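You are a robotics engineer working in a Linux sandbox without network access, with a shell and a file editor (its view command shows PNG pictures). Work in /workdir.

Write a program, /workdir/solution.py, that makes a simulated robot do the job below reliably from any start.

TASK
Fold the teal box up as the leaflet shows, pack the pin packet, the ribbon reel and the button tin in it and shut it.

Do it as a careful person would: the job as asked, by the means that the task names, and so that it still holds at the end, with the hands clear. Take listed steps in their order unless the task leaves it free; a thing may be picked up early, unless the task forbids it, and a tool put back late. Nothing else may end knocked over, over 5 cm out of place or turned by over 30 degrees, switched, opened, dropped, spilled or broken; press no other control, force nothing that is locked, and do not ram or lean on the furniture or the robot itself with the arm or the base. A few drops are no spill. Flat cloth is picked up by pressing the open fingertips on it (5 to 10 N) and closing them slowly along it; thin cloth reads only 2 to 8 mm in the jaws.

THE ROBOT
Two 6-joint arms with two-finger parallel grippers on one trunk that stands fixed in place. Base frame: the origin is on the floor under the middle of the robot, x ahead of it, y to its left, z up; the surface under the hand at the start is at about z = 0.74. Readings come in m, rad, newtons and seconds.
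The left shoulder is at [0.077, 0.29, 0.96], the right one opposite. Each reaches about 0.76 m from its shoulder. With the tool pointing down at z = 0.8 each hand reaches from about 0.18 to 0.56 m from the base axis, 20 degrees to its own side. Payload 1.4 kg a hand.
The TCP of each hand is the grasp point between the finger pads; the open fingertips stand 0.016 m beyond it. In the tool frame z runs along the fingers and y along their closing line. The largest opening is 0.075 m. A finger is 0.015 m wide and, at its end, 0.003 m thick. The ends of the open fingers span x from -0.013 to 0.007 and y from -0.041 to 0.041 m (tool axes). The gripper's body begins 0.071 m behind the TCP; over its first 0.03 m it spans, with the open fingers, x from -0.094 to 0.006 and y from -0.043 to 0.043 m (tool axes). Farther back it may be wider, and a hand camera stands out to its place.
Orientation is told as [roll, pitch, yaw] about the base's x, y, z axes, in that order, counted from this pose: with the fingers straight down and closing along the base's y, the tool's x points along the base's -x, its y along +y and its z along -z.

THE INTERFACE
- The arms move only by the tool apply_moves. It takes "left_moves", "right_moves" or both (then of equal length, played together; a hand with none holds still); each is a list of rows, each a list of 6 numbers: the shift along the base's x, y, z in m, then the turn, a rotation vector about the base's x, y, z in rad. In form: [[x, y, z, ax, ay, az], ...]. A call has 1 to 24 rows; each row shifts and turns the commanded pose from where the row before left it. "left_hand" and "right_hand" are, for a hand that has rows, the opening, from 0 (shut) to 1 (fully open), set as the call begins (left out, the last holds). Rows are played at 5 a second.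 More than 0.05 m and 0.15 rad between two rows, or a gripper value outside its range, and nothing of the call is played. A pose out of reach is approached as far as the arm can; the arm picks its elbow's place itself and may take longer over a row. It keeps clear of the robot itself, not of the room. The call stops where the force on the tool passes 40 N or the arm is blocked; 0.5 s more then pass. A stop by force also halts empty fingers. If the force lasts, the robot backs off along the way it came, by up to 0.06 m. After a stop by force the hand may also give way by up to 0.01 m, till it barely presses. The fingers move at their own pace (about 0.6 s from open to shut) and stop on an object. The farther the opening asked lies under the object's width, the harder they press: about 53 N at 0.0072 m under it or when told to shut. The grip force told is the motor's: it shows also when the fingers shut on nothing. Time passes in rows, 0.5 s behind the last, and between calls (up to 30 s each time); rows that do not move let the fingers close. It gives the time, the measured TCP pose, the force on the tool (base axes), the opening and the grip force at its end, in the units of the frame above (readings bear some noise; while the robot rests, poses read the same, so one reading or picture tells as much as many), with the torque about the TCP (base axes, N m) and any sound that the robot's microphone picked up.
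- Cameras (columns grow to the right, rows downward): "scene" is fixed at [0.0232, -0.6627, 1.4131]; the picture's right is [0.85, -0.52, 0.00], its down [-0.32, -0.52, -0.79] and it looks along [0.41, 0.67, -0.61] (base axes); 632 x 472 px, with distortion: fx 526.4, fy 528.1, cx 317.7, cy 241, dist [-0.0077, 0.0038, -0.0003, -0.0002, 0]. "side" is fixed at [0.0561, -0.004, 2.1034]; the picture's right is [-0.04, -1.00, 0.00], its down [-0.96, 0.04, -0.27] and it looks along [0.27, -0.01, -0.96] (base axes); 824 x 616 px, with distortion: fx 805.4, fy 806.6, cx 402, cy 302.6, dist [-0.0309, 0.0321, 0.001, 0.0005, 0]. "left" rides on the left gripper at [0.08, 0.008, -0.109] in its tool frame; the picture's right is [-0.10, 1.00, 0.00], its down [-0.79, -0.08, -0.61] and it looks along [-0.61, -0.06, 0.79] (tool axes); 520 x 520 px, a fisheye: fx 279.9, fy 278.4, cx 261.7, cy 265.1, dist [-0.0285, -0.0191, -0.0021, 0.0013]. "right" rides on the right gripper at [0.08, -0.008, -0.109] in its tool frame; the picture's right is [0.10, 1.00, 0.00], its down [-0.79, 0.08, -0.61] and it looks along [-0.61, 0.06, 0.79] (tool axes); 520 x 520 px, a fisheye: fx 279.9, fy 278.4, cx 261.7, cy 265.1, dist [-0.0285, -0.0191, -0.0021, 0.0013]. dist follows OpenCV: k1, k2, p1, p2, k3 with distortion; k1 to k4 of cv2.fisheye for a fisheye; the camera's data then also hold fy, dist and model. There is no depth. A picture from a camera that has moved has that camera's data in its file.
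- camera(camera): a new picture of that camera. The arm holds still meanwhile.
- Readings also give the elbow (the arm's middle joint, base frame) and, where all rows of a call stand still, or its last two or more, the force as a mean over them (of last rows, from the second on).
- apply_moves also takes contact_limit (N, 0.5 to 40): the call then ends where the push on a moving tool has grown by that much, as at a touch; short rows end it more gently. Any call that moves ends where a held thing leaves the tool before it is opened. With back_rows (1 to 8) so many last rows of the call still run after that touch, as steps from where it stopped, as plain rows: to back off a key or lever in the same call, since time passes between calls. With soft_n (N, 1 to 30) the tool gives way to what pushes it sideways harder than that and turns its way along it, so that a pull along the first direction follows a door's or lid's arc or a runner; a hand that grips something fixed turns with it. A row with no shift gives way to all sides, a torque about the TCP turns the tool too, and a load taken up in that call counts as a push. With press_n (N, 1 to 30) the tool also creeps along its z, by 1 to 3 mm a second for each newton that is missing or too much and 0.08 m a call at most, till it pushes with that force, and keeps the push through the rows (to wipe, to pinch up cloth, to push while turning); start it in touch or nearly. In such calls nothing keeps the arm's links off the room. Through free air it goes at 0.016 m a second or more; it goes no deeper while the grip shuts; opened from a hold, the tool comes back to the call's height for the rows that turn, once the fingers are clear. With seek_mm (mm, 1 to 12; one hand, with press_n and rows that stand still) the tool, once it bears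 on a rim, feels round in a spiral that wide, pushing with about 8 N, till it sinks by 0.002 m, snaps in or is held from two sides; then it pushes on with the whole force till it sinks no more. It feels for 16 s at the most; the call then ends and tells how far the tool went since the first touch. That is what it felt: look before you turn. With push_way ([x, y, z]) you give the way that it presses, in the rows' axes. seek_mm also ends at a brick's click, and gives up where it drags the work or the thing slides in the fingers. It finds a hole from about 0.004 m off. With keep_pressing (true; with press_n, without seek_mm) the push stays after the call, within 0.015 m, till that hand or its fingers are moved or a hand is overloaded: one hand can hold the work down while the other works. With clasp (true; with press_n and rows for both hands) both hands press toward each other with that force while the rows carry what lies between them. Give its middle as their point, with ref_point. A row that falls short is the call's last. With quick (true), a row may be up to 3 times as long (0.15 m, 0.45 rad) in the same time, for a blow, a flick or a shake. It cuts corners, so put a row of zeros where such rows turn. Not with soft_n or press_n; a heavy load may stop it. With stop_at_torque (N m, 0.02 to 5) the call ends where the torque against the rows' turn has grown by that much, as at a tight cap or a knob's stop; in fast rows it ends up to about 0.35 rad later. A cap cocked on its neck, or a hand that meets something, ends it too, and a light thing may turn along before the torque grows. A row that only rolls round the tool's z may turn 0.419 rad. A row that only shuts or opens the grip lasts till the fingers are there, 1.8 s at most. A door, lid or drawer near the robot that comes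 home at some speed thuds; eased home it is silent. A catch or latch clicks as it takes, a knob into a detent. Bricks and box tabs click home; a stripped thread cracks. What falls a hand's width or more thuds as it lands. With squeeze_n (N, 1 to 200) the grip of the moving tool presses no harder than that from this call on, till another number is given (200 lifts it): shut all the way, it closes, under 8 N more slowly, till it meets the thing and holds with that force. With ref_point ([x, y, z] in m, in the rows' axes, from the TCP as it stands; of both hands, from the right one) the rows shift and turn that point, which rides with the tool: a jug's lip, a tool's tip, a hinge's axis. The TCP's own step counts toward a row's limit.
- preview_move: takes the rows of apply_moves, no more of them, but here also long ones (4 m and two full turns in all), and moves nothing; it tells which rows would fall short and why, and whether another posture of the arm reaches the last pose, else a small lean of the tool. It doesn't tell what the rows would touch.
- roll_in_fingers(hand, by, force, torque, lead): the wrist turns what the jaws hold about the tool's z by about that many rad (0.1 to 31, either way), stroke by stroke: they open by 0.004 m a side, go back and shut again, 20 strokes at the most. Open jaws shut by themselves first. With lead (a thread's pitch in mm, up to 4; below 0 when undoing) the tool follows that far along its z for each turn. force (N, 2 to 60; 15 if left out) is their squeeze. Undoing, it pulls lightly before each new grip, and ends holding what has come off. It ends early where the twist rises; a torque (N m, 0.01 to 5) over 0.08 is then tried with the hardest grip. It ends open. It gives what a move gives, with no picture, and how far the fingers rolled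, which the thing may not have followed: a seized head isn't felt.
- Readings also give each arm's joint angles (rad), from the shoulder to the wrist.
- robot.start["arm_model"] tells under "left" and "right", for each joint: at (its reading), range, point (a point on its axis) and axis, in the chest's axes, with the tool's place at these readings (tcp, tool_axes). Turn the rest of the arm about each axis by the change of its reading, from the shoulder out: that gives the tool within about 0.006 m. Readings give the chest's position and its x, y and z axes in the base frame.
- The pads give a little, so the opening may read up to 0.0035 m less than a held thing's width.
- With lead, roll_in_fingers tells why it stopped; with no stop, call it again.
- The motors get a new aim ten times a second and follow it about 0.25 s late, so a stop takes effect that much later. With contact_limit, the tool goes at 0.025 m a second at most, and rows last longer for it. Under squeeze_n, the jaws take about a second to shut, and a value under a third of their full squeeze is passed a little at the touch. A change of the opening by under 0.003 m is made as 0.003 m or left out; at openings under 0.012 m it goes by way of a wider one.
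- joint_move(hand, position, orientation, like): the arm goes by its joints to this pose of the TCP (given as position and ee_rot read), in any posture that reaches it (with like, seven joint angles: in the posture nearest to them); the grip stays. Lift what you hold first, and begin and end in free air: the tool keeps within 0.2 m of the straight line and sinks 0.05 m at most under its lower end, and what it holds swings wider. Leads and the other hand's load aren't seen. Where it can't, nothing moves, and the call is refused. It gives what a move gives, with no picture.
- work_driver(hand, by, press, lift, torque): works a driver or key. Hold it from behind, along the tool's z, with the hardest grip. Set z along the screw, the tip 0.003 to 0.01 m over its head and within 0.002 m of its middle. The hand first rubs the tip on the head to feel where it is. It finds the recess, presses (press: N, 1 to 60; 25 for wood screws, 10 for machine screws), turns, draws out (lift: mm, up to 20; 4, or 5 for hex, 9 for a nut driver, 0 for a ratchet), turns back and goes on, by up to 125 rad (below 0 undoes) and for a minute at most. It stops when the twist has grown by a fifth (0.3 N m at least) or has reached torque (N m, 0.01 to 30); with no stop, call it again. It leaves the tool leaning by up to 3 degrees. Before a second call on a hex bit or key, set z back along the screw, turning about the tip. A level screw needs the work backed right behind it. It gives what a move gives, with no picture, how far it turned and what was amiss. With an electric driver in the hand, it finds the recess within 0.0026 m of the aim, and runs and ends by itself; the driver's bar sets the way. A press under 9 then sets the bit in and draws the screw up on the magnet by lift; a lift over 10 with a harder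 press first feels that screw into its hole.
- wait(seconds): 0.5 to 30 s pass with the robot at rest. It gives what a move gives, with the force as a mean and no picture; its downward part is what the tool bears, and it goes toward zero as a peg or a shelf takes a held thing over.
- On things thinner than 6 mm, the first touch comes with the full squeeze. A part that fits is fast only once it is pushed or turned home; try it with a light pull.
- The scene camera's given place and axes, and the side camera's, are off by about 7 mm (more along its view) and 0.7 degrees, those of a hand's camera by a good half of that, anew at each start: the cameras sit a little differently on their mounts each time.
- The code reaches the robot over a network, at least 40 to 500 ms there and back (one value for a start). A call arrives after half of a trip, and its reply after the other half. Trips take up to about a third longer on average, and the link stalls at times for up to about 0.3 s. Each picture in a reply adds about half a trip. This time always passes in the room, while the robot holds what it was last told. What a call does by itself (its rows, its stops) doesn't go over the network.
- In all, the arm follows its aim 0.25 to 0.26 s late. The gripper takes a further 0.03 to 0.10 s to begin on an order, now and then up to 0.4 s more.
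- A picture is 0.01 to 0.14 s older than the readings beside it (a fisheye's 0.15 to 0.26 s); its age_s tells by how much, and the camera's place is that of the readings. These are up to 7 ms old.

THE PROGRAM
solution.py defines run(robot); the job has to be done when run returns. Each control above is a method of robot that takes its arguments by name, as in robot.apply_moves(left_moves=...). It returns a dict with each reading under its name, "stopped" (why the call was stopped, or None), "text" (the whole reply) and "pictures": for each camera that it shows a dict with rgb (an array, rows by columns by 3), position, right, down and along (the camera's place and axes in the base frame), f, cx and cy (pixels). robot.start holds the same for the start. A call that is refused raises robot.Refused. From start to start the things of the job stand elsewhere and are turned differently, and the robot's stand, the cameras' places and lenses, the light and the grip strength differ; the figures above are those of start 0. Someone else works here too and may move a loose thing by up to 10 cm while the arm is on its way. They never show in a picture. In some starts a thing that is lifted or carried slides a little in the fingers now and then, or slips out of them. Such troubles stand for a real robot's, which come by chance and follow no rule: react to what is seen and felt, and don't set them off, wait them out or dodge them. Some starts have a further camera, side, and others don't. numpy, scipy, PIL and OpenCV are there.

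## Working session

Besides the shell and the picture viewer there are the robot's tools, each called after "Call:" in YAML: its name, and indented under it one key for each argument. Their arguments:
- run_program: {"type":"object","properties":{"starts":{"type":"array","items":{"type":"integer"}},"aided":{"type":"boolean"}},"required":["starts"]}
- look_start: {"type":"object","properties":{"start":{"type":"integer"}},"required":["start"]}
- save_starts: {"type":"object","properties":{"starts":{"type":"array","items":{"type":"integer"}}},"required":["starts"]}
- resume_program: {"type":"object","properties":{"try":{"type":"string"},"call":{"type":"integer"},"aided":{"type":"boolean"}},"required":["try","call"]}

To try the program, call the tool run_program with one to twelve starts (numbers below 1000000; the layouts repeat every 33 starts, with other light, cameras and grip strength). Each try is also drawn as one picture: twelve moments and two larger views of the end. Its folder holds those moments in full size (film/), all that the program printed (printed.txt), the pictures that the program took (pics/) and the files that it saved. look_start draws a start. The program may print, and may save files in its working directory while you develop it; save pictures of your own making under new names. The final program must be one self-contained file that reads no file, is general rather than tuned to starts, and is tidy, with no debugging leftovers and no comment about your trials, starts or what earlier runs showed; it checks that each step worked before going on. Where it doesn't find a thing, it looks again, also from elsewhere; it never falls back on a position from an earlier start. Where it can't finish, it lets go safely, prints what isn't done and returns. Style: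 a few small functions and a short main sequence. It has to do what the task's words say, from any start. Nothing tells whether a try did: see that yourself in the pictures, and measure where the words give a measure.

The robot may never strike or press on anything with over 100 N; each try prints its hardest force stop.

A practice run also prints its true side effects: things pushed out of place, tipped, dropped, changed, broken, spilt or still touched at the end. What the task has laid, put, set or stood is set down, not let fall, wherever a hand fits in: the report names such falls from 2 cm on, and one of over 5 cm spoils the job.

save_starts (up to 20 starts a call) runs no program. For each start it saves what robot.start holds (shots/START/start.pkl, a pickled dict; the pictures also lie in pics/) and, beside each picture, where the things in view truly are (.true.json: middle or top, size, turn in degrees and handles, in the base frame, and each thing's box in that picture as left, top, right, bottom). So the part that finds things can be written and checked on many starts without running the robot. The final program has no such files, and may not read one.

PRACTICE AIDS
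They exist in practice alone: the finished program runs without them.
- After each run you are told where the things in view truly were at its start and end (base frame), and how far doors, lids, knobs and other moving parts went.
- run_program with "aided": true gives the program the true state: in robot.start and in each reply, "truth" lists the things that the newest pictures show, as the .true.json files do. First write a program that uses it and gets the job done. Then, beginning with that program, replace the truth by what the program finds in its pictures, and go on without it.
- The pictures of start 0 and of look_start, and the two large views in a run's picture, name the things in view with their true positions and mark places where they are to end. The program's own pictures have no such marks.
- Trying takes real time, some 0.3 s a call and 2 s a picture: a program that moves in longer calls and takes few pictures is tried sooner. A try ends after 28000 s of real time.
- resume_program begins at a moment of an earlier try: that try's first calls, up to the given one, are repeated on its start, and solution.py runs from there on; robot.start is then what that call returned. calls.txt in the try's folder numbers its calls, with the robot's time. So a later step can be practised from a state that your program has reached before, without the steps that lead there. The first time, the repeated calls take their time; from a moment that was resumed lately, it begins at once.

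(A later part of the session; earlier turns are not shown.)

Call:
run_program:
  starts: [3,8,12,24,31,17]
  aided: true

```text
start 3: the program crashed; ended at 206 s after 104 calls; force stops 0; side effects: none; picture: runs/057_start3/film.png
truly, at the start (base frame, m): teal box middle [0.321, -0.055, 0.741], turned -145.0 degrees; pin packet middle [0.479, 0.231, 0.756], turned -91.0 degrees; teal box inside top [0.321, -0.057, 0.743], turned -145.0 degrees; ribbon reel middle [0.404, 0.232, 0.756], turned 86.0 degrees; button tin middle [0.329, 0.246, 0.756], turned -102.0 degrees; goods tray middle [0.405, 0.237, 0.745], turned -94.0 degrees; teal box front wall middle [0.265, 0.026, 0.741], turned to -0.0 degrees (shut 90.0, open 0.0); teal box wall top middle [0.25, 0.046, 0.741], turned to -0.0 degrees (shut 90.0, open 0.0); teal box right side middle [0.236, -0.114, 0.741], turned to 0.0 degrees (shut 90.0, open 0.0); teal box right front ear middle [0.179, -0.031, 0.741], turned to -0.0 degrees (shut 90.0, open 0.0); teal box inner wall middle [0.236, 0.066, 0.741], turned to 0.0 degrees (shut 90.0, open 0.0); teal box left front ear middle [0.348, 0.086, 0.741], turned to -0.0 degrees (shut 90.0, open 0.0); teal box left side middle [0.405, 0.003, 0.741], turned to 0.0 degrees (shut 90.0, open 0.0); teal box back wall middle [0.376, -0.136, 0.741], turned to -0.0 degrees (shut 90.0, open 0.0); teal box right back ear middle [0.291, -0.194, 0.741], turned to 0.0 degrees (shut 90.0, open 0.0); teal box left back ear middle [0.461, -0.077, 0.741], turned to 0.0 degrees (shut 90.0, open 0.0)
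truly, at the end (base frame, m): teal box middle [0.321, -0.055, 0.741], turned -145.0 degrees; pin packet middle [0.479, 0.231, 0.756], turned -91.0 degrees; teal box inside top [0.321, -0.057, 0.743], turned -145.0 degrees; ribbon reel middle [0.404, 0.232, 0.756], turned 86.0 degrees; button tin middle [0.329, 0.246, 0.756], turned -102.0 degrees; teal box front wall middle [0.265, 0.026, 0.741], turned to -0.0 degrees (shut 90.0, open 0.0); teal box right front ear middle [0.179, -0.031, 0.741], turned to -0.0 degrees (shut 90.0, open 0.0); teal box wall top middle [0.25, 0.046, 0.741], turned to -0.0 degrees (shut 90.0, open 0.0); teal box inner wall middle [0.236, 0.066, 0.741], turned to 0.0 degrees (shut 90.0, open 0.0); teal box right side middle [0.236, -0.114, 0.741], turned to 0.0 degrees (shut 90.0, open 0.0); teal box left front ear middle [0.348, 0.086, 0.741], turned to -0.0 degrees (shut 90.0, open 0.0); teal box left side middle [0.405, 0.003, 0.741], turned to 0.0 degrees (shut 90.0, open 0.0); teal box right back ear middle [0.291, -0.194, 0.741], turned to 0.0 degrees (shut 90.0, open 0.0); teal box back wall middle [0.376, -0.136, 0.741], turned to -0.0 degrees (shut 90.0, open 0.0); teal box left back ear middle [0.461, -0.077, 0.741], turned to 0.0 degrees (shut 90.0, open 0.0); teal box lid middle [0.429, -0.212, 0.741], turned to 0.0 degrees (shut 90.0, open 0.0)
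truly, parts that move: teal box front wall turns from 90 (shut) to 0 (open) degrees: -0 at the start, -0 to -0 on the way, -0 at the end; teal box wall top turns from 90 (shut) to 0 (open) degrees: -0 at the start, -0 to -0 on the way, -0 at the end; teal box right side turns from 90 (shut) to 0 (open) degrees: 0 at the start, 0 to 0 on the way, 0 at the end; teal box right front ear turns from 90 (shut) to 0 (open) degrees: -0 at the start, -0 to -0 on the way, -0 at the end; teal box inner wall turns from 90 (shut) to 0 (open) degrees: 0 at the start, 0 to 0 on the way, 0 at the end; teal box left front ear turns from 90 (shut) to 0 (open) degrees: -0 at the start, -0 to -0 on the way, -0 at the end; teal box left side turns from 90 (shut) to 0 (open) degrees: 0 at the start, 0 to 0 on the way, 0 at the end; teal box back wall turns from 90 (shut) to 0 (open) degrees: -0 at the start, -0 to -0 on the way, -0 at the end
Traceback (most recent call last):
  File "solution.py", line 18, in run
    rig.swing(h,pose([200,-480 if h=='right' else 330,1030],DOWN))
    ~~~~~~~~~^^^^^^^^^^^^^^^^^^^^^^^^^^^^^^^^^^^^^^^^^^^^^^^^^^^^^
  File "lib", line 256, in swing
  File "lib", line 235, in play
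  File "lib", line 169, in row
lib.Trouble: the left hand cannot reach [ 200.  330. 1030.]

start 8: the program crashed; ended at 208 s after 98 calls; force stops 0; side effects: none; picture: runs/057_start8/film.png
truly, at the start (base frame, m): teal box middle [0.409, -0.145, 0.741], turned -89.0 degrees; pin packet middle [0.428, 0.155, 0.756], turned 138.0 degrees; teal box inside top [0.41, -0.145, 0.743], turned -89.0 degrees; ribbon reel middle [0.477, 0.212, 0.756], turned -45.0 degrees; button tin middle [0.538, 0.259, 0.756], turned 127.0 degrees; teal box left front ear middle [0.307, -0.043, 0.741], turned to -0.0 degrees (shut 90.0, open 0.0); teal box inner wall middle [0.261, -0.147, 0.741], turned to 0.0 degrees (shut 90.0, open 0.0); teal box wall top middle [0.286, -0.146, 0.741], turned to -0.0 degrees (shut 90.0, open 0.0); teal box front wall middle [0.31, -0.146, 0.741], turned to -0.0 degrees (shut 90.0, open 0.0); teal box left side middle [0.408, -0.042, 0.741], turned to 0.0 degrees (shut 90.0, open 0.0); teal box right front ear middle [0.31, -0.249, 0.741], turned to -0.0 degrees (shut 90.0, open 0.0); goods tray middle [0.481, 0.208, 0.745], turned 135.0 degrees; teal box right side middle [0.41, -0.248, 0.741], turned to 0.0 degrees (shut 90.0, open 0.0); teal box left back ear middle [0.505, -0.041, 0.741], turned to 0.0 degrees (shut 90.0, open 0.0); teal box back wall middle [0.507, -0.144, 0.741], turned to -0.0 degrees (shut 90.0, open 0.0); teal box right back ear middle [0.507, -0.247, 0.741], turned to 0.0 degrees (shut 90.0, open 0.0)
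truly, at the end (base frame, m): teal box middle [0.407, -0.144, 0.742], turned -89.0 degrees; pin packet middle [0.428, 0.155, 0.756], turned 138.0 degrees; teal box inside top [0.409, -0.144, 0.743], turned -89.0 degrees; ribbon reel middle [0.477, 0.212, 0.756], turned -45.0 degrees; button tin middle [0.538, 0.259, 0.756], turned 127.0 degrees; teal box left side middle [0.406, -0.041, 0.742], turned to 0.0 degrees (shut 90.0, open 0.0); teal box left back ear middle [0.504, -0.04, 0.742], turned to 0.0 degrees (shut 90.0, open 0.0); teal box left front ear middle [0.306, -0.042, 0.742], turned to -0.0 degrees (shut 90.0, open 0.0); teal box left lid wing middle [0.6, -0.049, 0.742], turned to 0.0 degrees (shut 90.0, open 0.0); teal box back wall middle [0.506, -0.143, 0.742], turned to 0.0 degrees (shut 90.0, open 0.0); goods tray middle [0.481, 0.208, 0.745], turned 135.0 degrees; teal box front wall middle [0.309, -0.145, 0.742], turned to -0.0 degrees (shut 90.0, open 0.0); teal box wall top middle [0.284, -0.146, 0.742], turned to 0.0 degrees (shut 90.0, open 0.0); teal box lid middle [0.599, -0.142, 0.742], turned to -0.0 degrees (shut 90.0, open 0.0); teal box inner wall middle [0.26, -0.146, 0.742], turned to 0.0 degrees (shut 90.0, open 0.0); teal box right side middle [0.408, -0.247, 0.742], turned to 0.0 degrees (shut 90.0, open 0.0)
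truly, parts that move: teal box left front ear turns from 90 (shut) to 0 (open) degrees: -0 at the start, -0 to -0 on the way, -0 at the end; teal box inner wall turns from 90 (shut) to 0 (open) degrees: 0 at the start, 0 to 0 on the way, 0 at the end; teal box wall top turns from 90 (shut) to 0 (open) degrees: -0 at the start, -0 to -0 on the way, 0 at the end; teal box front wall turns from 90 (shut) to 0 (open) degrees: -0 at the start, -0 to -0 on the way, -0 at the end; teal box left side turns from 90 (shut) to 0 (open) degrees: 0 at the start, 0 to 0 on the way, 0 at the end; teal box right front ear turns from 90 (shut) to 0 (open) degrees: -0 at the start, -0 to -0 on the way, -0 at the end; teal box right side turns from 90 (shut) to 0 (open) degrees: 0 at the start, 0 to 0 on the way, 0 at the end; teal box left back ear turns from 90 (shut) to 0 (open) degrees: 0 at the start, 0 to 0 on the way, 0 at the end
Traceback (most recent call last):
  File "solution.py", line 18, in run
    rig.swing(h,pose([200,-480 if h=='right' else 330,1030],DOWN))
    ~~~~~~~~~^^^^^^^^^^^^^^^^^^^^^^^^^^^^^^^^^^^^^^^^^^^^^^^^^^^^^
  File "lib", line 256, in swing
  File "lib", line 235, in play
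  File "lib", line 169, in row
lib.Trouble: the left hand cannot reach [ 200.  330. 1030.]

start 12: the program crashed; ended at 207 s after 104 calls; force stops 0; side effects: none; picture: runs/057_start12/film.png
truly, at the start (base frame, m): teal box middle [0.449, -0.177, 0.741], turned -171.0 degrees; pin packet middle [0.322, 0.143, 0.756], turned 108.0 degrees; teal box inside top [0.449, -0.179, 0.743], turned -171.0 degrees; ribbon reel middle [0.393, 0.167, 0.756], turned -75.0 degrees; button tin middle [0.469, 0.178, 0.756], turned 97.0 degrees; teal box right front ear middle [0.331, -0.094, 0.741], turned to -0.0 degrees (shut 90.0, open 0.0); teal box right side middle [0.347, -0.193, 0.741], turned to 0.0 degrees (shut 90.0, open 0.0); teal box front wall middle [0.433, -0.08, 0.741], turned to -0.0 degrees (shut 90.0, open 0.0); teal box wall top middle [0.429, -0.055, 0.741], turned to -0.0 degrees (shut 90.0, open 0.0); teal box inner wall middle [0.425, -0.031, 0.741], turned to 0.0 degrees (shut 90.0, open 0.0); teal box right back ear middle [0.362, -0.29, 0.741], turned to 0.0 degrees (shut 90.0, open 0.0); teal box back wall middle [0.464, -0.274, 0.741], turned to -0.0 degrees (shut 90.0, open 0.0); teal box left front ear middle [0.534, -0.062, 0.741], turned to -0.0 degrees (shut 90.0, open 0.0); teal box left side middle [0.55, -0.161, 0.741], turned to 0.0 degrees (shut 90.0, open 0.0); teal box right lid wing middle [0.387, -0.383, 0.741], turned to 0.0 degrees (shut 90.0, open 0.0); goods tray middle [0.394, 0.162, 0.745], turned 105.0 degrees
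truly, at the end (base frame, m): teal box middle [0.449, -0.177, 0.741], turned -171.0 degrees; pin packet middle [0.322, 0.143, 0.756], turned 108.0 degrees; teal box inside top [0.449, -0.179, 0.743], turned -171.0 degrees; ribbon reel middle [0.393, 0.167, 0.756], turned -75.0 degrees; button tin middle [0.469, 0.178, 0.756], turned 97.0 degrees; teal box right side middle [0.347, -0.193, 0.741], turned to 0.0 degrees (shut 90.0, open 0.0); teal box right front ear middle [0.331, -0.094, 0.741], turned to -0.0 degrees (shut 90.0, open 0.0); teal box front wall middle [0.433, -0.08, 0.741], turned to -0.0 degrees (shut 90.0, open 0.0); teal box right back ear middle [0.362, -0.29, 0.741], turned to 0.0 degrees (shut 90.0, open 0.0); teal box wall top middle [0.429, -0.055, 0.741], turned to -0.0 degrees (shut 90.0, open 0.0); teal box back wall middle [0.464, -0.274, 0.741], turned to -0.0 degrees (shut 90.0, open 0.0); teal box inner wall middle [0.425, -0.031, 0.741], turned to 0.0 degrees (shut 90.0, open 0.0); teal box left side middle [0.55, -0.161, 0.741], turned to 0.0 degrees (shut 90.0, open 0.0); teal box left front ear middle [0.534, -0.062, 0.741], turned to -0.0 degrees (shut 90.0, open 0.0); teal box right lid wing middle [0.387, -0.383, 0.741], turned to 0.0 degrees (shut 90.0, open 0.0); teal box left back ear middle [0.566, -0.257, 0.741], turned to 0.0 degrees (shut 90.0, open 0.0)
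truly, parts that move: teal box right front ear turns from 90 (shut) to 0 (open) degrees: -0 at the start, -0 to -0 on the way, -0 at the end; teal box right side turns from 90 (shut) to 0 (open) degrees: 0 at the start, 0 to 0 on the way, 0 at the end; teal box front wall turns from 90 (shut) to 0 (open) degrees: -0 at the start, -0 to -0 on the way, -0 at the end; teal box wall top turns from 90 (shut) to 0 (open) degrees: -0 at the start, -0 to -0 on the way, -0 at the end; teal box inner wall turns from 90 (shut) to 0 (open) degrees: 0 at the start, 0 to 0 on the way, 0 at the end; teal box right back ear turns from 90 (shut) to 0 (open) degrees: 0 at the start, 0 to 0 on the way, 0 at the end; teal box back wall turns from 90 (shut) to 0 (open) degrees: -0 at the start, -0 to -0 on the way, -0 at the end; teal box left front ear turns from 90 (shut) to 0 (open) degrees: -0 at the start, -0 to -0 on the way, -0 at the end
Traceback (most recent call last):
  File "solution.py", line 18, in run
    rig.swing(h,pose([200,-480 if h=='right' else 330,1030],DOWN))
    ~~~~~~~~~^^^^^^^^^^^^^^^^^^^^^^^^^^^^^^^^^^^^^^^^^^^^^^^^^^^^^
  File "lib", line 256, in swing
  File "lib", line 235, in play
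  File "lib", line 169, in row
lib.Trouble: the left hand cannot reach [ 200.  330. 1030.]

start 24: the program crashed; ended at 180 s after 103 calls; force stops 0; side effects: none; picture: runs/057_start24/film.png
truly, at the start (base frame, m): teal box middle [0.421, -0.031, 0.741], turned -115.0 degrees; pin packet middle [0.479, 0.328, 0.756], turned 10.0 degrees; teal box inside top [0.423, -0.032, 0.743], turned -115.0 degrees; ribbon reel middle [0.494, 0.254, 0.756], turned -173.0 degrees; button tin middle [0.495, 0.178, 0.756], turned -1.0 degrees; teal box inner wall middle [0.287, 0.03, 0.741], turned to 0.0 degrees (shut 90.0, open 0.0); teal box right front ear middle [0.287, -0.083, 0.741], turned to -0.0 degrees (shut 90.0, open 0.0); teal box wall top middle [0.309, 0.02, 0.741], turned to -0.0 degrees (shut 90.0, open 0.0); teal box front wall middle [0.332, 0.01, 0.741], turned to -0.0 degrees (shut 90.0, open 0.0); teal box right side middle [0.378, -0.125, 0.741], turned to 0.0 degrees (shut 90.0, open 0.0); teal box left front ear middle [0.373, 0.104, 0.741], turned to -0.0 degrees (shut 90.0, open 0.0); teal box left side middle [0.464, 0.062, 0.741], turned to 0.0 degrees (shut 90.0, open 0.0); goods tray middle [0.489, 0.254, 0.745], turned 7.0 degrees; teal box right back ear middle [0.467, -0.166, 0.741], turned to 0.0 degrees (shut 90.0, open 0.0); teal box back wall middle [0.51, -0.072, 0.741], turned to -0.0 degrees (shut 90.0, open 0.0); teal box left back ear middle [0.553, 0.021, 0.741], turned to 0.0 degrees (shut 90.0, open 0.0)
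truly, at the end (base frame, m): teal box middle [0.421, -0.031, 0.741], turned -115.0 degrees; pin packet middle [0.479, 0.328, 0.756], turned 10.0 degrees; teal box inside top [0.423, -0.032, 0.743], turned -115.0 degrees; ribbon reel middle [0.494, 0.254, 0.756], turned -173.0 degrees; button tin middle [0.495, 0.178, 0.756], turned -1.0 degrees; teal box left back ear middle [0.553, 0.021, 0.741], turned to 0.0 degrees (shut 90.0, open 0.0); teal box left side middle [0.464, 0.062, 0.741], turned to 0.0 degrees (shut 90.0, open 0.0); teal box left lid wing middle [0.636, -0.028, 0.741], turned to 0.0 degrees (shut 90.0, open 0.0); teal box back wall middle [0.51, -0.072, 0.741], turned to -0.0 degrees (shut 90.0, open 0.0); teal box lid middle [0.595, -0.111, 0.741], turned to 0.0 degrees (shut 90.0, open 0.0); teal box left front ear middle [0.373, 0.104, 0.741], turned to -0.0 degrees (shut 90.0, open 0.0); goods tray middle [0.489, 0.254, 0.745], turned 7.0 degrees; teal box front wall middle [0.332, 0.01, 0.741], turned to -0.0 degrees (shut 90.0, open 0.0); teal box right back ear middle [0.467, -0.166, 0.741], turned to 0.0 degrees (shut 90.0, open 0.0); teal box lid flap middle [0.675, -0.148, 0.741], turned to 0.0 degrees (shut 90.0, open 0.0); teal box wall top middle [0.309, 0.02, 0.741], turned to -0.0 degrees (shut 90.0, open 0.0)
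truly, parts that move: teal box inner wall turns from 90 (shut) to 0 (open) degrees: 0 at the start, 0 to 0 on the way, 0 at the end; teal box right front ear turns from 90 (shut) to 0 (open) degrees: -0 at the start, -0 to -0 on the way, -0 at the end; teal box wall top turns from 90 (shut) to 0 (open) degrees: -0 at the start, -0 to -0 on the way, -0 at the end; teal box front wall turns from 90 (shut) to 0 (open) degrees: -0 at the start, -0 to -0 on the way, -0 at the end; teal box right side turns from 90 (shut) to 0 (open) degrees: 0 at the start, 0 to 0 on the way, 0 at the end; teal box left front ear turns from 90 (shut) to 0 (open) degrees: -0 at the start, -0 to -0 on the way, -0 at the end; teal box left side turns from 90 (shut) to 0 (open) degrees: 0 at the start, 0 to 0 on the way, 0 at the end; teal box right back ear turns from 90 (shut) to 0 (open) degrees: 0 at the start, 0 to 0 on the way, 0 at the end
Traceback (most recent call last):
  File "solution.py", line 18, in run
    rig.swing(h,pose([200,-480 if h=='right' else 330,1030],DOWN))
    ~~~~~~~~~^^^^^^^^^^^^^^^^^^^^^^^^^^^^^^^^^^^^^^^^^^^^^^^^^^^^^
  File "lib", line 256, in swing
  File "lib", line 235, in play
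  File "lib", line 169, in row
lib.Trouble: the left hand cannot reach [ 200.  330. 1030.]

start 31: the program crashed; ended at 188 s after 101 calls; force stops 0; side effects: none; picture: runs/057_start31/film.png
truly, at the start (base frame, m): teal box middle [0.437, -0.122, 0.741], turned -164.0 degrees; pin packet middle [0.421, 0.139, 0.756], turned 124.0 degrees; teal box inside top [0.438, -0.124, 0.743], turned -164.0 degrees; ribbon reel middle [0.483, 0.182, 0.756], turned -59.0 degrees; button tin middle [0.552, 0.214, 0.756], turned 113.0 degrees; teal box right front ear middle [0.311, -0.054, 0.741], turned to -0.0 degrees (shut 90.0, open 0.0); teal box right side middle [0.338, -0.15, 0.741], turned to 0.0 degrees (shut 90.0, open 0.0); goods tray middle [0.485, 0.178, 0.745], turned 121.0 degrees; teal box front wall middle [0.411, -0.028, 0.741], turned to -0.0 degrees (shut 90.0, open 0.0); teal box wall top middle [0.404, -0.004, 0.741], turned to -0.0 degrees (shut 90.0, open 0.0); teal box inner wall middle [0.397, 0.02, 0.741], turned to 0.0 degrees (shut 90.0, open 0.0); teal box right back ear middle [0.365, -0.244, 0.741], turned to 0.0 degrees (shut 90.0, open 0.0); yellow t-shirt middle [0.541, 0.407, 0.772], its own corners (two of the hem, then the upper outer ends) [[0.537, 0.486, 0.741], [0.545, 0.414, 0.741], [0.443, 0.358, 0.741], [0.618, 0.462, 0.741]], the middle of its top edge [0.518, 0.323, 0.745], 20% lying open; teal box back wall middle [0.464, -0.217, 0.741], turned to -0.0 degrees (shut 90.0, open 0.0); teal box left front ear middle [0.509, 0.002, 0.741], turned to -0.0 degrees (shut 90.0, open 0.0); teal box left side middle [0.537, -0.094, 0.741], turned to 0.0 degrees (shut 90.0, open 0.0)
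truly, at the end (base frame, m): teal box middle [0.437, -0.122, 0.741], turned -164.0 degrees; pin packet middle [0.421, 0.139, 0.756], turned 124.0 degrees; teal box inside top [0.438, -0.124, 0.743], turned -164.0 degrees; ribbon reel middle [0.483, 0.182, 0.756], turned -59.0 degrees; button tin middle [0.552, 0.214, 0.756], turned 113.0 degrees; teal box right side middle [0.338, -0.15, 0.741], turned to 0.0 degrees (shut 90.0, open 0.0); teal box right front ear middle [0.311, -0.054, 0.741], turned to -0.0 degrees (shut 90.0, open 0.0); teal box front wall middle [0.411, -0.028, 0.741], turned to -0.0 degrees (shut 90.0, open 0.0); teal box wall top middle [0.404, -0.004, 0.741], turned to -0.0 degrees (shut 90.0, open 0.0); teal box right back ear middle [0.365, -0.244, 0.741], turned to 0.0 degrees (shut 90.0, open 0.0); teal box inner wall middle [0.397, 0.02, 0.741], turned to 0.0 degrees (shut 90.0, open 0.0); teal box back wall middle [0.464, -0.217, 0.741], turned to -0.0 degrees (shut 90.0, open 0.0); teal box left side middle [0.537, -0.094, 0.741], turned to 0.0 degrees (shut 90.0, open 0.0); teal box left front ear middle [0.509, 0.002, 0.741], turned to -0.0 degrees (shut 90.0, open 0.0); teal box left back ear middle [0.563, -0.188, 0.741], turned to 0.0 degrees (shut 90.0, open 0.0); teal box right lid wing middle [0.4, -0.334, 0.741], turned to 0.0 degrees (shut 90.0, open 0.0)
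truly, parts that move: teal box right front ear turns from 90 (shut) to 0 (open) degrees: -0 at the start, -0 to -0 on the way, -0 at the end; teal box right side turns from 90 (shut) to 0 (open) degrees: 0 at the start, 0 to 0 on the way, 0 at the end; teal box front wall turns from 90 (shut) to 0 (open) degrees: -0 at the start, -0 to -0 on the way, -0 at the end; teal box wall top turns from 90 (shut) to 0 (open) degrees: -0 at the start, -0 to -0 on the way, -0 at the end; teal box inner wall turns from 90 (shut) to 0 (open) degrees: 0 at the start, 0 to 0 on the way, 0 at the end; teal box right back ear turns from 90 (shut) to 0 (open) degrees: 0 at the start, 0 to 0 on the way, 0 at the end; teal box back wall turns from 90 (shut) to 0 (open) degrees: -0 at the start, -0 to -0 on the way, -0 at the end; teal box left front ear turns from 90 (shut) to 0 (open) degrees: -0 at the start, -0 to -0 on the way, -0 at the end
Traceback (most recent call last):
  File "solution.py", line 18, in run
    rig.swing(h,pose([200,-480 if h=='right' else 330,1030],DOWN))
    ~~~~~~~~~^^^^^^^^^^^^^^^^^^^^^^^^^^^^^^^^^^^^^^^^^^^^^^^^^^^^^
  File "lib", line 256, in swing
  File "lib", line 235, in play
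  File "lib", line 169, in row
lib.Trouble: the left hand cannot reach [ 200.  330. 1030.]

start 17: the program crashed; ended at 197 s after 97 calls; force stops 0; side effects: none; picture: runs/057_start17/film.png
truly, at the start (base frame, m): teal box middle [0.517, -0.194, 0.741], turned 163.0 degrees; pin packet middle [0.442, 0.184, 0.756], turned 54.0 degrees; teal box inside top [0.517, -0.196, 0.743], turned 163.0 degrees; ribbon reel middle [0.503, 0.141, 0.756], turned -129.0 degrees; button tin middle [0.557, 0.086, 0.756], turned 43.0 degrees; teal box right side middle [0.419, -0.164, 0.741], turned to 0.0 degrees (shut 90.0, open 0.0); teal box right front ear middle [0.448, -0.068, 0.741], turned to -0.0 degrees (shut 90.0, open 0.0); teal box right back ear middle [0.39, -0.257, 0.741], turned to 0.0 degrees (shut 90.0, open 0.0); teal box front wall middle [0.546, -0.101, 0.741], turned to -0.0 degrees (shut 90.0, open 0.0); teal box wall top middle [0.554, -0.077, 0.741], turned to -0.0 degrees (shut 90.0, open 0.0); teal box right lid wing middle [0.371, -0.352, 0.741], turned to 0.0 degrees (shut 90.0, open 0.0); teal box back wall middle [0.488, -0.288, 0.741], turned to -0.0 degrees (shut 90.0, open 0.0); teal box inner wall middle [0.561, -0.053, 0.741], turned to 0.0 degrees (shut 90.0, open 0.0); yellow t-shirt middle [0.641, 0.407, 0.772], its own corners (two of the hem, then the upper outer ends) [[0.637, 0.486, 0.741], [0.645, 0.414, 0.741], [0.543, 0.358, 0.741], [0.718, 0.462, 0.741]], the middle of its top edge [0.618, 0.323, 0.745], 20% lying open; teal box lid middle [0.461, -0.377, 0.741], turned to 0.0 degrees (shut 90.0, open 0.0); goods tray middle [0.5, 0.137, 0.745], turned 51.0 degrees
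truly, at the end (base frame, m): teal box middle [0.517, -0.194, 0.741], turned 163.0 degrees; pin packet middle [0.442, 0.184, 0.756], turned 54.0 degrees; teal box inside top [0.517, -0.196, 0.743], turned 163.0 degrees; ribbon reel middle [0.503, 0.141, 0.756], turned -129.0 degrees; button tin middle [0.557, 0.086, 0.756], turned 43.0 degrees; teal box front wall middle [0.546, -0.101, 0.741], turned to -0.0 degrees (shut 90.0, open 0.0); teal box wall top middle [0.554, -0.077, 0.741], turned to -0.0 degrees (shut 90.0, open 0.0); teal box inner wall middle [0.561, -0.053, 0.741], turned to 0.0 degrees (shut 90.0, open 0.0); teal box right front ear middle [0.448, -0.068, 0.741], turned to -0.0 degrees (shut 90.0, open 0.0); teal box left front ear middle [0.645, -0.129, 0.741], turned to -0.0 degrees (shut 90.0, open 0.0); teal box right side middle [0.419, -0.164, 0.741], turned to 0.0 degrees (shut 90.0, open 0.0); teal box left side middle [0.616, -0.225, 0.741], turned to 0.0 degrees (shut 90.0, open 0.0); teal box back wall middle [0.488, -0.288, 0.741], turned to -0.0 degrees (shut 90.0, open 0.0); teal box right back ear middle [0.39, -0.257, 0.741], turned to 0.0 degrees (shut 90.0, open 0.0); teal box left back ear middle [0.587, -0.318, 0.741], turned to 0.0 degrees (shut 90.0, open 0.0); goods tray middle [0.5, 0.137, 0.745], turned 51.0 degrees
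truly, parts that move: teal box right side turns from 90 (shut) to 0 (open) degrees: 0 at the start, 0 to 0 on the way, 0 at the end; teal box right front ear turns from 90 (shut) to 0 (open) degrees: -0 at the start, -0 to -0 on the way, -0 at the end; teal box right back ear turns from 90 (shut) to 0 (open) degrees: 0 at the start, 0 to 0 on the way, 0 at the end; teal box front wall turns from 90 (shut) to 0 (open) degrees: -0 at the start, -0 to -0 on the way, -0 at the end; teal box wall top turns from 90 (shut) to 0 (open) degrees: -0 at the start, -0 to -0 on the way, -0 at the end; teal box right lid wing turns from 90 (shut) to 0 (open) degrees: 0 at the start, 0 to 0 on the way, 0 at the end; teal box back wall turns from 90 (shut) to 0 (open) degrees: -0 at the start, -0 to -0 on the way, -0 at the end; teal box inner wall turns from 90 (shut) to 0 (open) degrees: 0 at the start, 0 to 0 on the way, 0 at the end
Traceback (most recent call last):
  File "solution.py", line 18, in run
    rig.swing(h,pose([200,-480 if h=='right' else 330,1030],DOWN))
    ~~~~~~~~~^^^^^^^^^^^^^^^^^^^^^^^^^^^^^^^^^^^^^^^^^^^^^^^^^^^^^
  File "lib", line 256, in swing
  File "lib", line 235, in play
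  File "lib", line 169, in row
lib.Trouble: the left hand cannot reach [ 200.  330. 1030.]
```

```bash
cd /workdir && ls && wc -l src/*.py dev/*.py old/*.py && cat src/a_base.py src/b_arm.py
```

```text
dev
old
pics
runs
shots
solution.py
src
start0
view
   65 src/a_base.py
  207 src/b_arm.py
   81 src/c_cam.py
  183 src/d_box.py
   23 dev/avg.py
   47 dev/avg2.py
   15 dev/cam.py
   28 dev/clash.py
   29 dev/dry.py
   62 dev/fing.py
   70 dev/flatfit.py
   19 dev/fr.py
   31 dev/geo.py
   40 dev/kin.py
   17 dev/kp.py
   80 dev/lib.py
  247 dev/ops.py
   15 dev/plan.py
   16 dev/prev.py
   15 dev/prev2.py
   22 dev/reach.py
   14 dev/sheet.py
   11 dev/summ.py
   10 dev/t1.py
   20 dev/trays.py
    7 old/clamp041.py
   17 old/click040.py
   22 old/close_ok.py
   78 old/lib.py
   11 old/wings045.py
 1502 total
import cv2
import numpy as np
from scipy.ndimage import map_coordinates
from scipy.optimize import least_squares
from scipy.spatial.transform import Rotation

# Lengths are in mm, hinge angles in degrees, joint angles in rad, poses are 4 x 4 matrices.
HANDS = ("left", "right")
TABLE = 740.0
X, Y, Z = np.eye(3)
DOWN = np.diag([-1.0, 1.0, -1.0])


class Trouble(Exception):
    """A step that could not be done."""


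# ---------------------------------------------------------------- geometry

def turn(vector):
    return cv2.Rodrigues(np.asarray(vector, float))[0]


def turn_of(rotation):
    return Rotation.from_matrix(rotation).as_rotvec()


def spin(axis, degrees):
    return turn(np.asarray(axis, float) * np.radians(degrees))


def pose(position=(0, 0, 0), rotation=np.eye(3)):
    out = np.eye(4)
    out[:3, :3], out[:3, 3] = rotation, position
    return out


def about(point, rotation):
    return pose(point - rotation @ point, rotation)


def inverse(frame):
    return pose(-frame[:3, :3].T @ frame[:3, 3], frame[:3, :3].T)


def carry(frame, points):
    return np.asarray(points, float) @ frame[:3, :3].T + frame[:3, 3]


def unit(vector):
    return np.asarray(vector, float) / np.maximum(np.linalg.norm(vector, axis=-1, keepdims=True), 1e-9)


def between(a, b, share):
    return pose(a[:3, 3] + share * (b[:3, 3] - a[:3, 3]),
                turn(share * turn_of(b[:3, :3] @ a[:3, :3].T)) @ a[:3, :3])


def step_between(a, b):
    return np.r_[b[:3, 3] - a[:3, 3], turn_of(b[:3, :3] @ a[:3, :3].T)]


def nudged(frame, step):
    return pose(frame[:3, 3] + step[:3], turn(step[3:]) @ frame[:3, :3])


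# ---------------------------------------------------------------- arms

LIMITS = np.array([[-2.5, -1.536, 0.035, -1.536, -1.536, -2.059], [2.5, 2.059, 3.054, 1.536, 1.536, 2.059]])
AXES = np.array([Z, Y, Y, Y, X, Z])
LINKS = np.array([(20, 0, 0), (0, 0, 264), (-60, 0, 245), (0, 0, 74), (0, 0, 0), (44, 0, 166.3)])
STIFFNESS = 1000 * np.array([80.0, 80, 80, 10, 10, 10])   # N mm / rad
FRICTION = np.array([7.0, 21, 16, 15, 16, 15]) / 1000     # rad that a joint trails its command
OPEN = 75.0
TIP = np.array([0, 0, 16.0])
# Balls (x, y, z, radius) round a hand, in its tool frame.
HAND_BALLS = np.array([(x, y, -78, 27) for x in (-18, -70) for y in (-38, 0, 38)] + [
    (-44, 0, -125, 40), (-44, 0, -170, 42), (35, 0, -118, 22), (80, 0, -118, 28), (-24, 0, -40, 30), (-8, 0, -12, 15)])


def pushing(tool, force, at=TIP, torque=(0, 0, 0)):
    """A stop of a route where the tool's point at pushes with a force."""
    return tool, np.r_[force, np.cross(tool[:3, :3] @ at, force) + torque]


def hand_at(point, along, closing, at=TIP):
    """The tool pose that has its point at there, with the fingers along one way and closing along another."""
    z = unit(along)
    y = unit(closing - z * (z @ closing))
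    rotation = np.c_[np.cross(y, z), y, z]
    return pose(point - rotation @ at, rotation)


class Arm:
    """Kinematics of one arm, with what is known of its friction and of its reading's error."""

    def __init__(self, name, start):
        self.name = name
        self.base = 1000 * np.array(start["chest position"]) + (60, 300 if name == "left" else -300, 0)
        self.error, self.mount = np.zeros(6), None
        self.read(start)
        self.begin_at(self.joints)

    def begin_at(self, joints):
        self.aim, self.sent, self.command = joints.copy(), joints.copy(), self.forward(joints)
        self.way, self.load, self.trail = np.zeros(6), np.zeros(6), np.array([FRICTION, -FRICTION])

    def read(self, reply):
        rotation = Rotation.from_euler("xyz", reply[self.name + "_ee_rot"]).as_matrix() @ DOWN
        self.joints = self.solve(pose(1000 * np.array(reply[self.name + "_position"]), rotation))[0]
        self.gap = 1000 * reply[self.name + "_finger_gap"]
        self.force = np.array(reply[self.name + "_wrist_force"])

    def chain(self, joints):
        """The point and the axis of each joint, and the tool's pose."""
        points, axes, rotation = [self.base], [], np.eye(3)
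        for axis, link, angle in zip(AXES, LINKS, joints):
            axes.append(rotation @ axis)
            rotation = rotation @ turn(axis * angle)
            points.append(points[-1] + rotation @ link)
        return np.array(points[:-1]), np.array(axes), pose(points[-1], rotation)

    def forward(self, joints):
        return self.chain(joints)[2]

    def solve(self, tool):
        """Joint angles for a tool pose, and how far (rad) they keep from their limits."""
        x, y, z = carry(tool, -LINKS[5]) - self.base
        swivel = np.arctan2(y, x)
        wrist = turn(-swivel * Z) @ tool[:3, :3]
        pitch = np.arctan2(wrist[0, 2], wrist[2, 2]) % (2 * np.pi)
        out, up = np.hypot(x, y) - LINKS[0, 0] - LINKS[3, 2] * np.sin(pitch), z - LINKS[3, 2] * np.cos(pitch)
        upper, fore = np.linalg.norm(LINKS[1:3], axis=1)
        stretch = (out ** 2 + up ** 2 - upper ** 2 - fore ** 2) / (2 * upper * fore)
        bend = np.arccos(np.clip(stretch, -1, 1))
        shoulder = np.arctan2(out, up) - np.arctan2(fore * np.sin(bend), upper + fore * np.cos(bend))
        elbow = bend - np.arctan2(LINKS[2, 0], LINKS[2, 2])
        joints = np.array([swivel, shoulder, elbow, pitch - shoulder - elbow,
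                           -np.arcsin(np.clip(wrist[1, 2], -1, 1)), np.arctan2(wrist[1, 0], wrist[1, 1])])
        return joints, min((joints - LIMITS[0]).min(), (LIMITS[1] - joints).min(), 2 * (0.98 - stretch))

    def balls(self, joints):
        points, _, tool = self.chain(joints)
        return np.r_[np.c_[carry(tool, HAND_BALLS[:, :3]), HAND_BALLS[:, 3]],
                     np.c_[np.linspace(points[2], points[3], 6), [42] * 6]]

    def room(self, stops):
        """How far (rad, or their like) a route keeps from the joints' ends and from the robot's stand."""
        least = np.inf
        for stop in stops:
            joints, room = self.solve(stop[0] if isinstance(stop, tuple) else stop)
            balls = self.balls(joints)
            x, y, z = (balls[:, :3] - self.base).T
            stand = np.linalg.norm(np.maximum([x - 115, np.abs(balls[:, 1]) - 435, z + 48], 0), axis=0)
            column = np.hypot(np.hypot(x, y), np.maximum(z - 80, 0)) - 65
            least = min(least, room, ((np.minimum(stand, column) - balls[:, 3]).min() - 8) / 150)
        return least

    def where(self):
        return self.forward(self.joints + self.error)

    def goal(self):
        return self.forward(self.aim + self.error)

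    def row(self, target, load):
        """The row that brings the tool to a true pose, where it exerts load (force, torque about the TCP)."""
        true, room = self.solve(target)
        if room < -0.02:
            raise Trouble(f"the {self.name} hand cannot reach {target[:3, 3].round()}")
        aim = true - self.error
        self.way = np.clip(self.way + (aim - self.aim) / 0.001, -1, 1)
        self.aim, self.load = aim, load
        points, axes, _ = self.chain(true)
        torque = np.cross(axes, target[:3, 3] - points) @ load[:3] + axes @ load[3:]
        lead = np.where(self.way > 0, self.trail[0], self.trail[1]) * np.abs(self.way)
        bend = torque / STIFFNESS
        bend /= max(1, np.linalg.norm(bend @ axes) / 0.29, np.linalg.norm(bend @ np.cross(axes, target[:3, 3] - points)) / 112)
        self.sent = np.clip(aim + lead + bend, LIMITS[0] + 0.01, LIMITS[1] - 0.01)
        command = self.forward(self.sent)
        step, self.command = step_between(self.command, command), command
        return step * [0.001, 0.001, 0.001, 1, 1, 1]

    def learn_friction(self, before):
        moved = self.joints - before
        for side, ran in enumerate([(moved > 0.004) & (self.way > 0.99), (moved < -0.004) & (self.way < -0.99)]):
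            change = np.clip(self.sent - self.joints - self.trail[side], -0.008, 0.008)
            self.trail[side] += 0.4 * change * ran

    def line(self, stops, speed=15.0):
        """Rows along straight lines through stops, each a pose or a (pose, load); speed is in mm a row."""
        here, load, path = self.goal(), self.load, []
        for stop in stops:
            target, push = stop if isinstance(stop, tuple) else (stop, np.zeros(6))
            step = step_between(here, target)
            count = 1 + int(max(np.linalg.norm(step[:3]), 150 * np.linalg.norm(step[3:]),
                                3 * np.linalg.norm((push - load)[:3])) / speed)
            path += [(between(here, target, k / count), load + (push - load) * k / count)
                     for k in range(1, count + 1)]
            here, load = target, push
        return path

    def swing(self, target):
        """Rows through free air that turn each joint evenly, and never sink under the lower end."""
        first, last = self.aim + self.error, self.solve(target)[0]
        floor = min(self.goal()[2, 3], target[2, 3])
        count = 2 + int(max(np.abs(last - first).max() / 0.13, np.linalg.norm((target - self.goal())[:3, 3]) / 40))
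        tools = [self.forward(joints) for joints in np.linspace(first, last, count)[1:]]
        raised = [pose(max(0, floor - tool[2, 3]) * Z) @ tool for tool in tools]
        return [(high if self.solve(high)[1] > 0 else tool, np.zeros(6)) for tool, high in zip(tools, raised)]


def clearance(these, those):
    return (np.linalg.norm(these[:, None, :3] - those[:, :3], axis=-1) - these[:, 3:] - those[:, 3]).min()


class Rig:
    """Both arms and the cameras."""

    def __init__(self, robot):
        self.robot = robot
        self.arms = {name: Arm(name, robot.start) for name in HANDS}
        self.heard = ""

    def take_in(self, reply):
        self.reply = reply
        for arm in self.arms.values():
            arm.read(reply)

    def play(self, paths, gaps=None, rest=0, free=False, **options):
        """Run lists of (pose, load), one a row, on one or both hands."""
        count = max(len(path) for path in paths.values())
        before = {name: self.arms[name].joints for name in paths}
        rows = []
        for index in range(count):
            steps = {name: self.arms[name].row(*path[min(index, len(path) - 1)]) for name, path in paths.items()}
            parts = 1 + int(max(max(np.linalg.norm(s[:3]) / 0.048, np.linalg.norm(s[3:]) / 0.145)
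                                for s in steps.values()))
            rows += [{name: (step / parts).tolist() for name, step in steps.items()}] * parts
        rows += [{name: [0.0] * 6 for name in paths}] * rest
        options.update({name + "_hand": gap / OPEN for name, gap in (gaps or {}).items()})
        for first in range(0, len(rows), 24):
            moves = {name + "_moves": [row[name] for row in rows[first:first + 24]] for name in paths}
            self.take_in(self.robot.apply_moves(**moves, **options))
            if self.reply["stopped"] or "out of reach" in self.reply["text"]:
                for name in paths:
                    self.arms[name].begin_at(self.arms[name].joints)
                raise Trouble("a move was cut short: " + str(self.reply["stopped"] or "out of reach"))
        if free:
            for name in paths:
                self.arms[name].learn_friction(before[name])

    def move(self, name, *stops, speed=15.0, gap=None, **options):
        self.play({name: self.arms[name].line(stops, speed)}, None if gap is None else {name: gap}, **options)

    def swing(self, name, target, gap=None):
        self.play({name: self.arms[name].swing(target)}, None if gap is None else {name: gap}, rest=1, free=True)

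    def settle(self, name, target=None, within=1.0, tries=3):
        """Creep to a pose in free air till the readings agree with it."""
        arm = self.arms[name]
        target = arm.goal() if target is None else target
        for _ in range(tries):
            off = step_between(arm.where(), target)
            if np.linalg.norm(off[:3]) < within and np.linalg.norm(off[3:]) < 0.02:
                return
            short, arm.aim = arm.sent - arm.joints, arm.joints.copy()
            for side, stuck in enumerate([short > arm.trail[0], short < arm.trail[1]]):
                arm.trail[side] += np.clip(short - arm.trail[side], -0.008, 0.008) * stuck
            self.move(name, target, speed=6, rest=1, free=True)

    def picture(self, camera):
        return self.robot.camera(camera=camera)["pictures"][camera]
```

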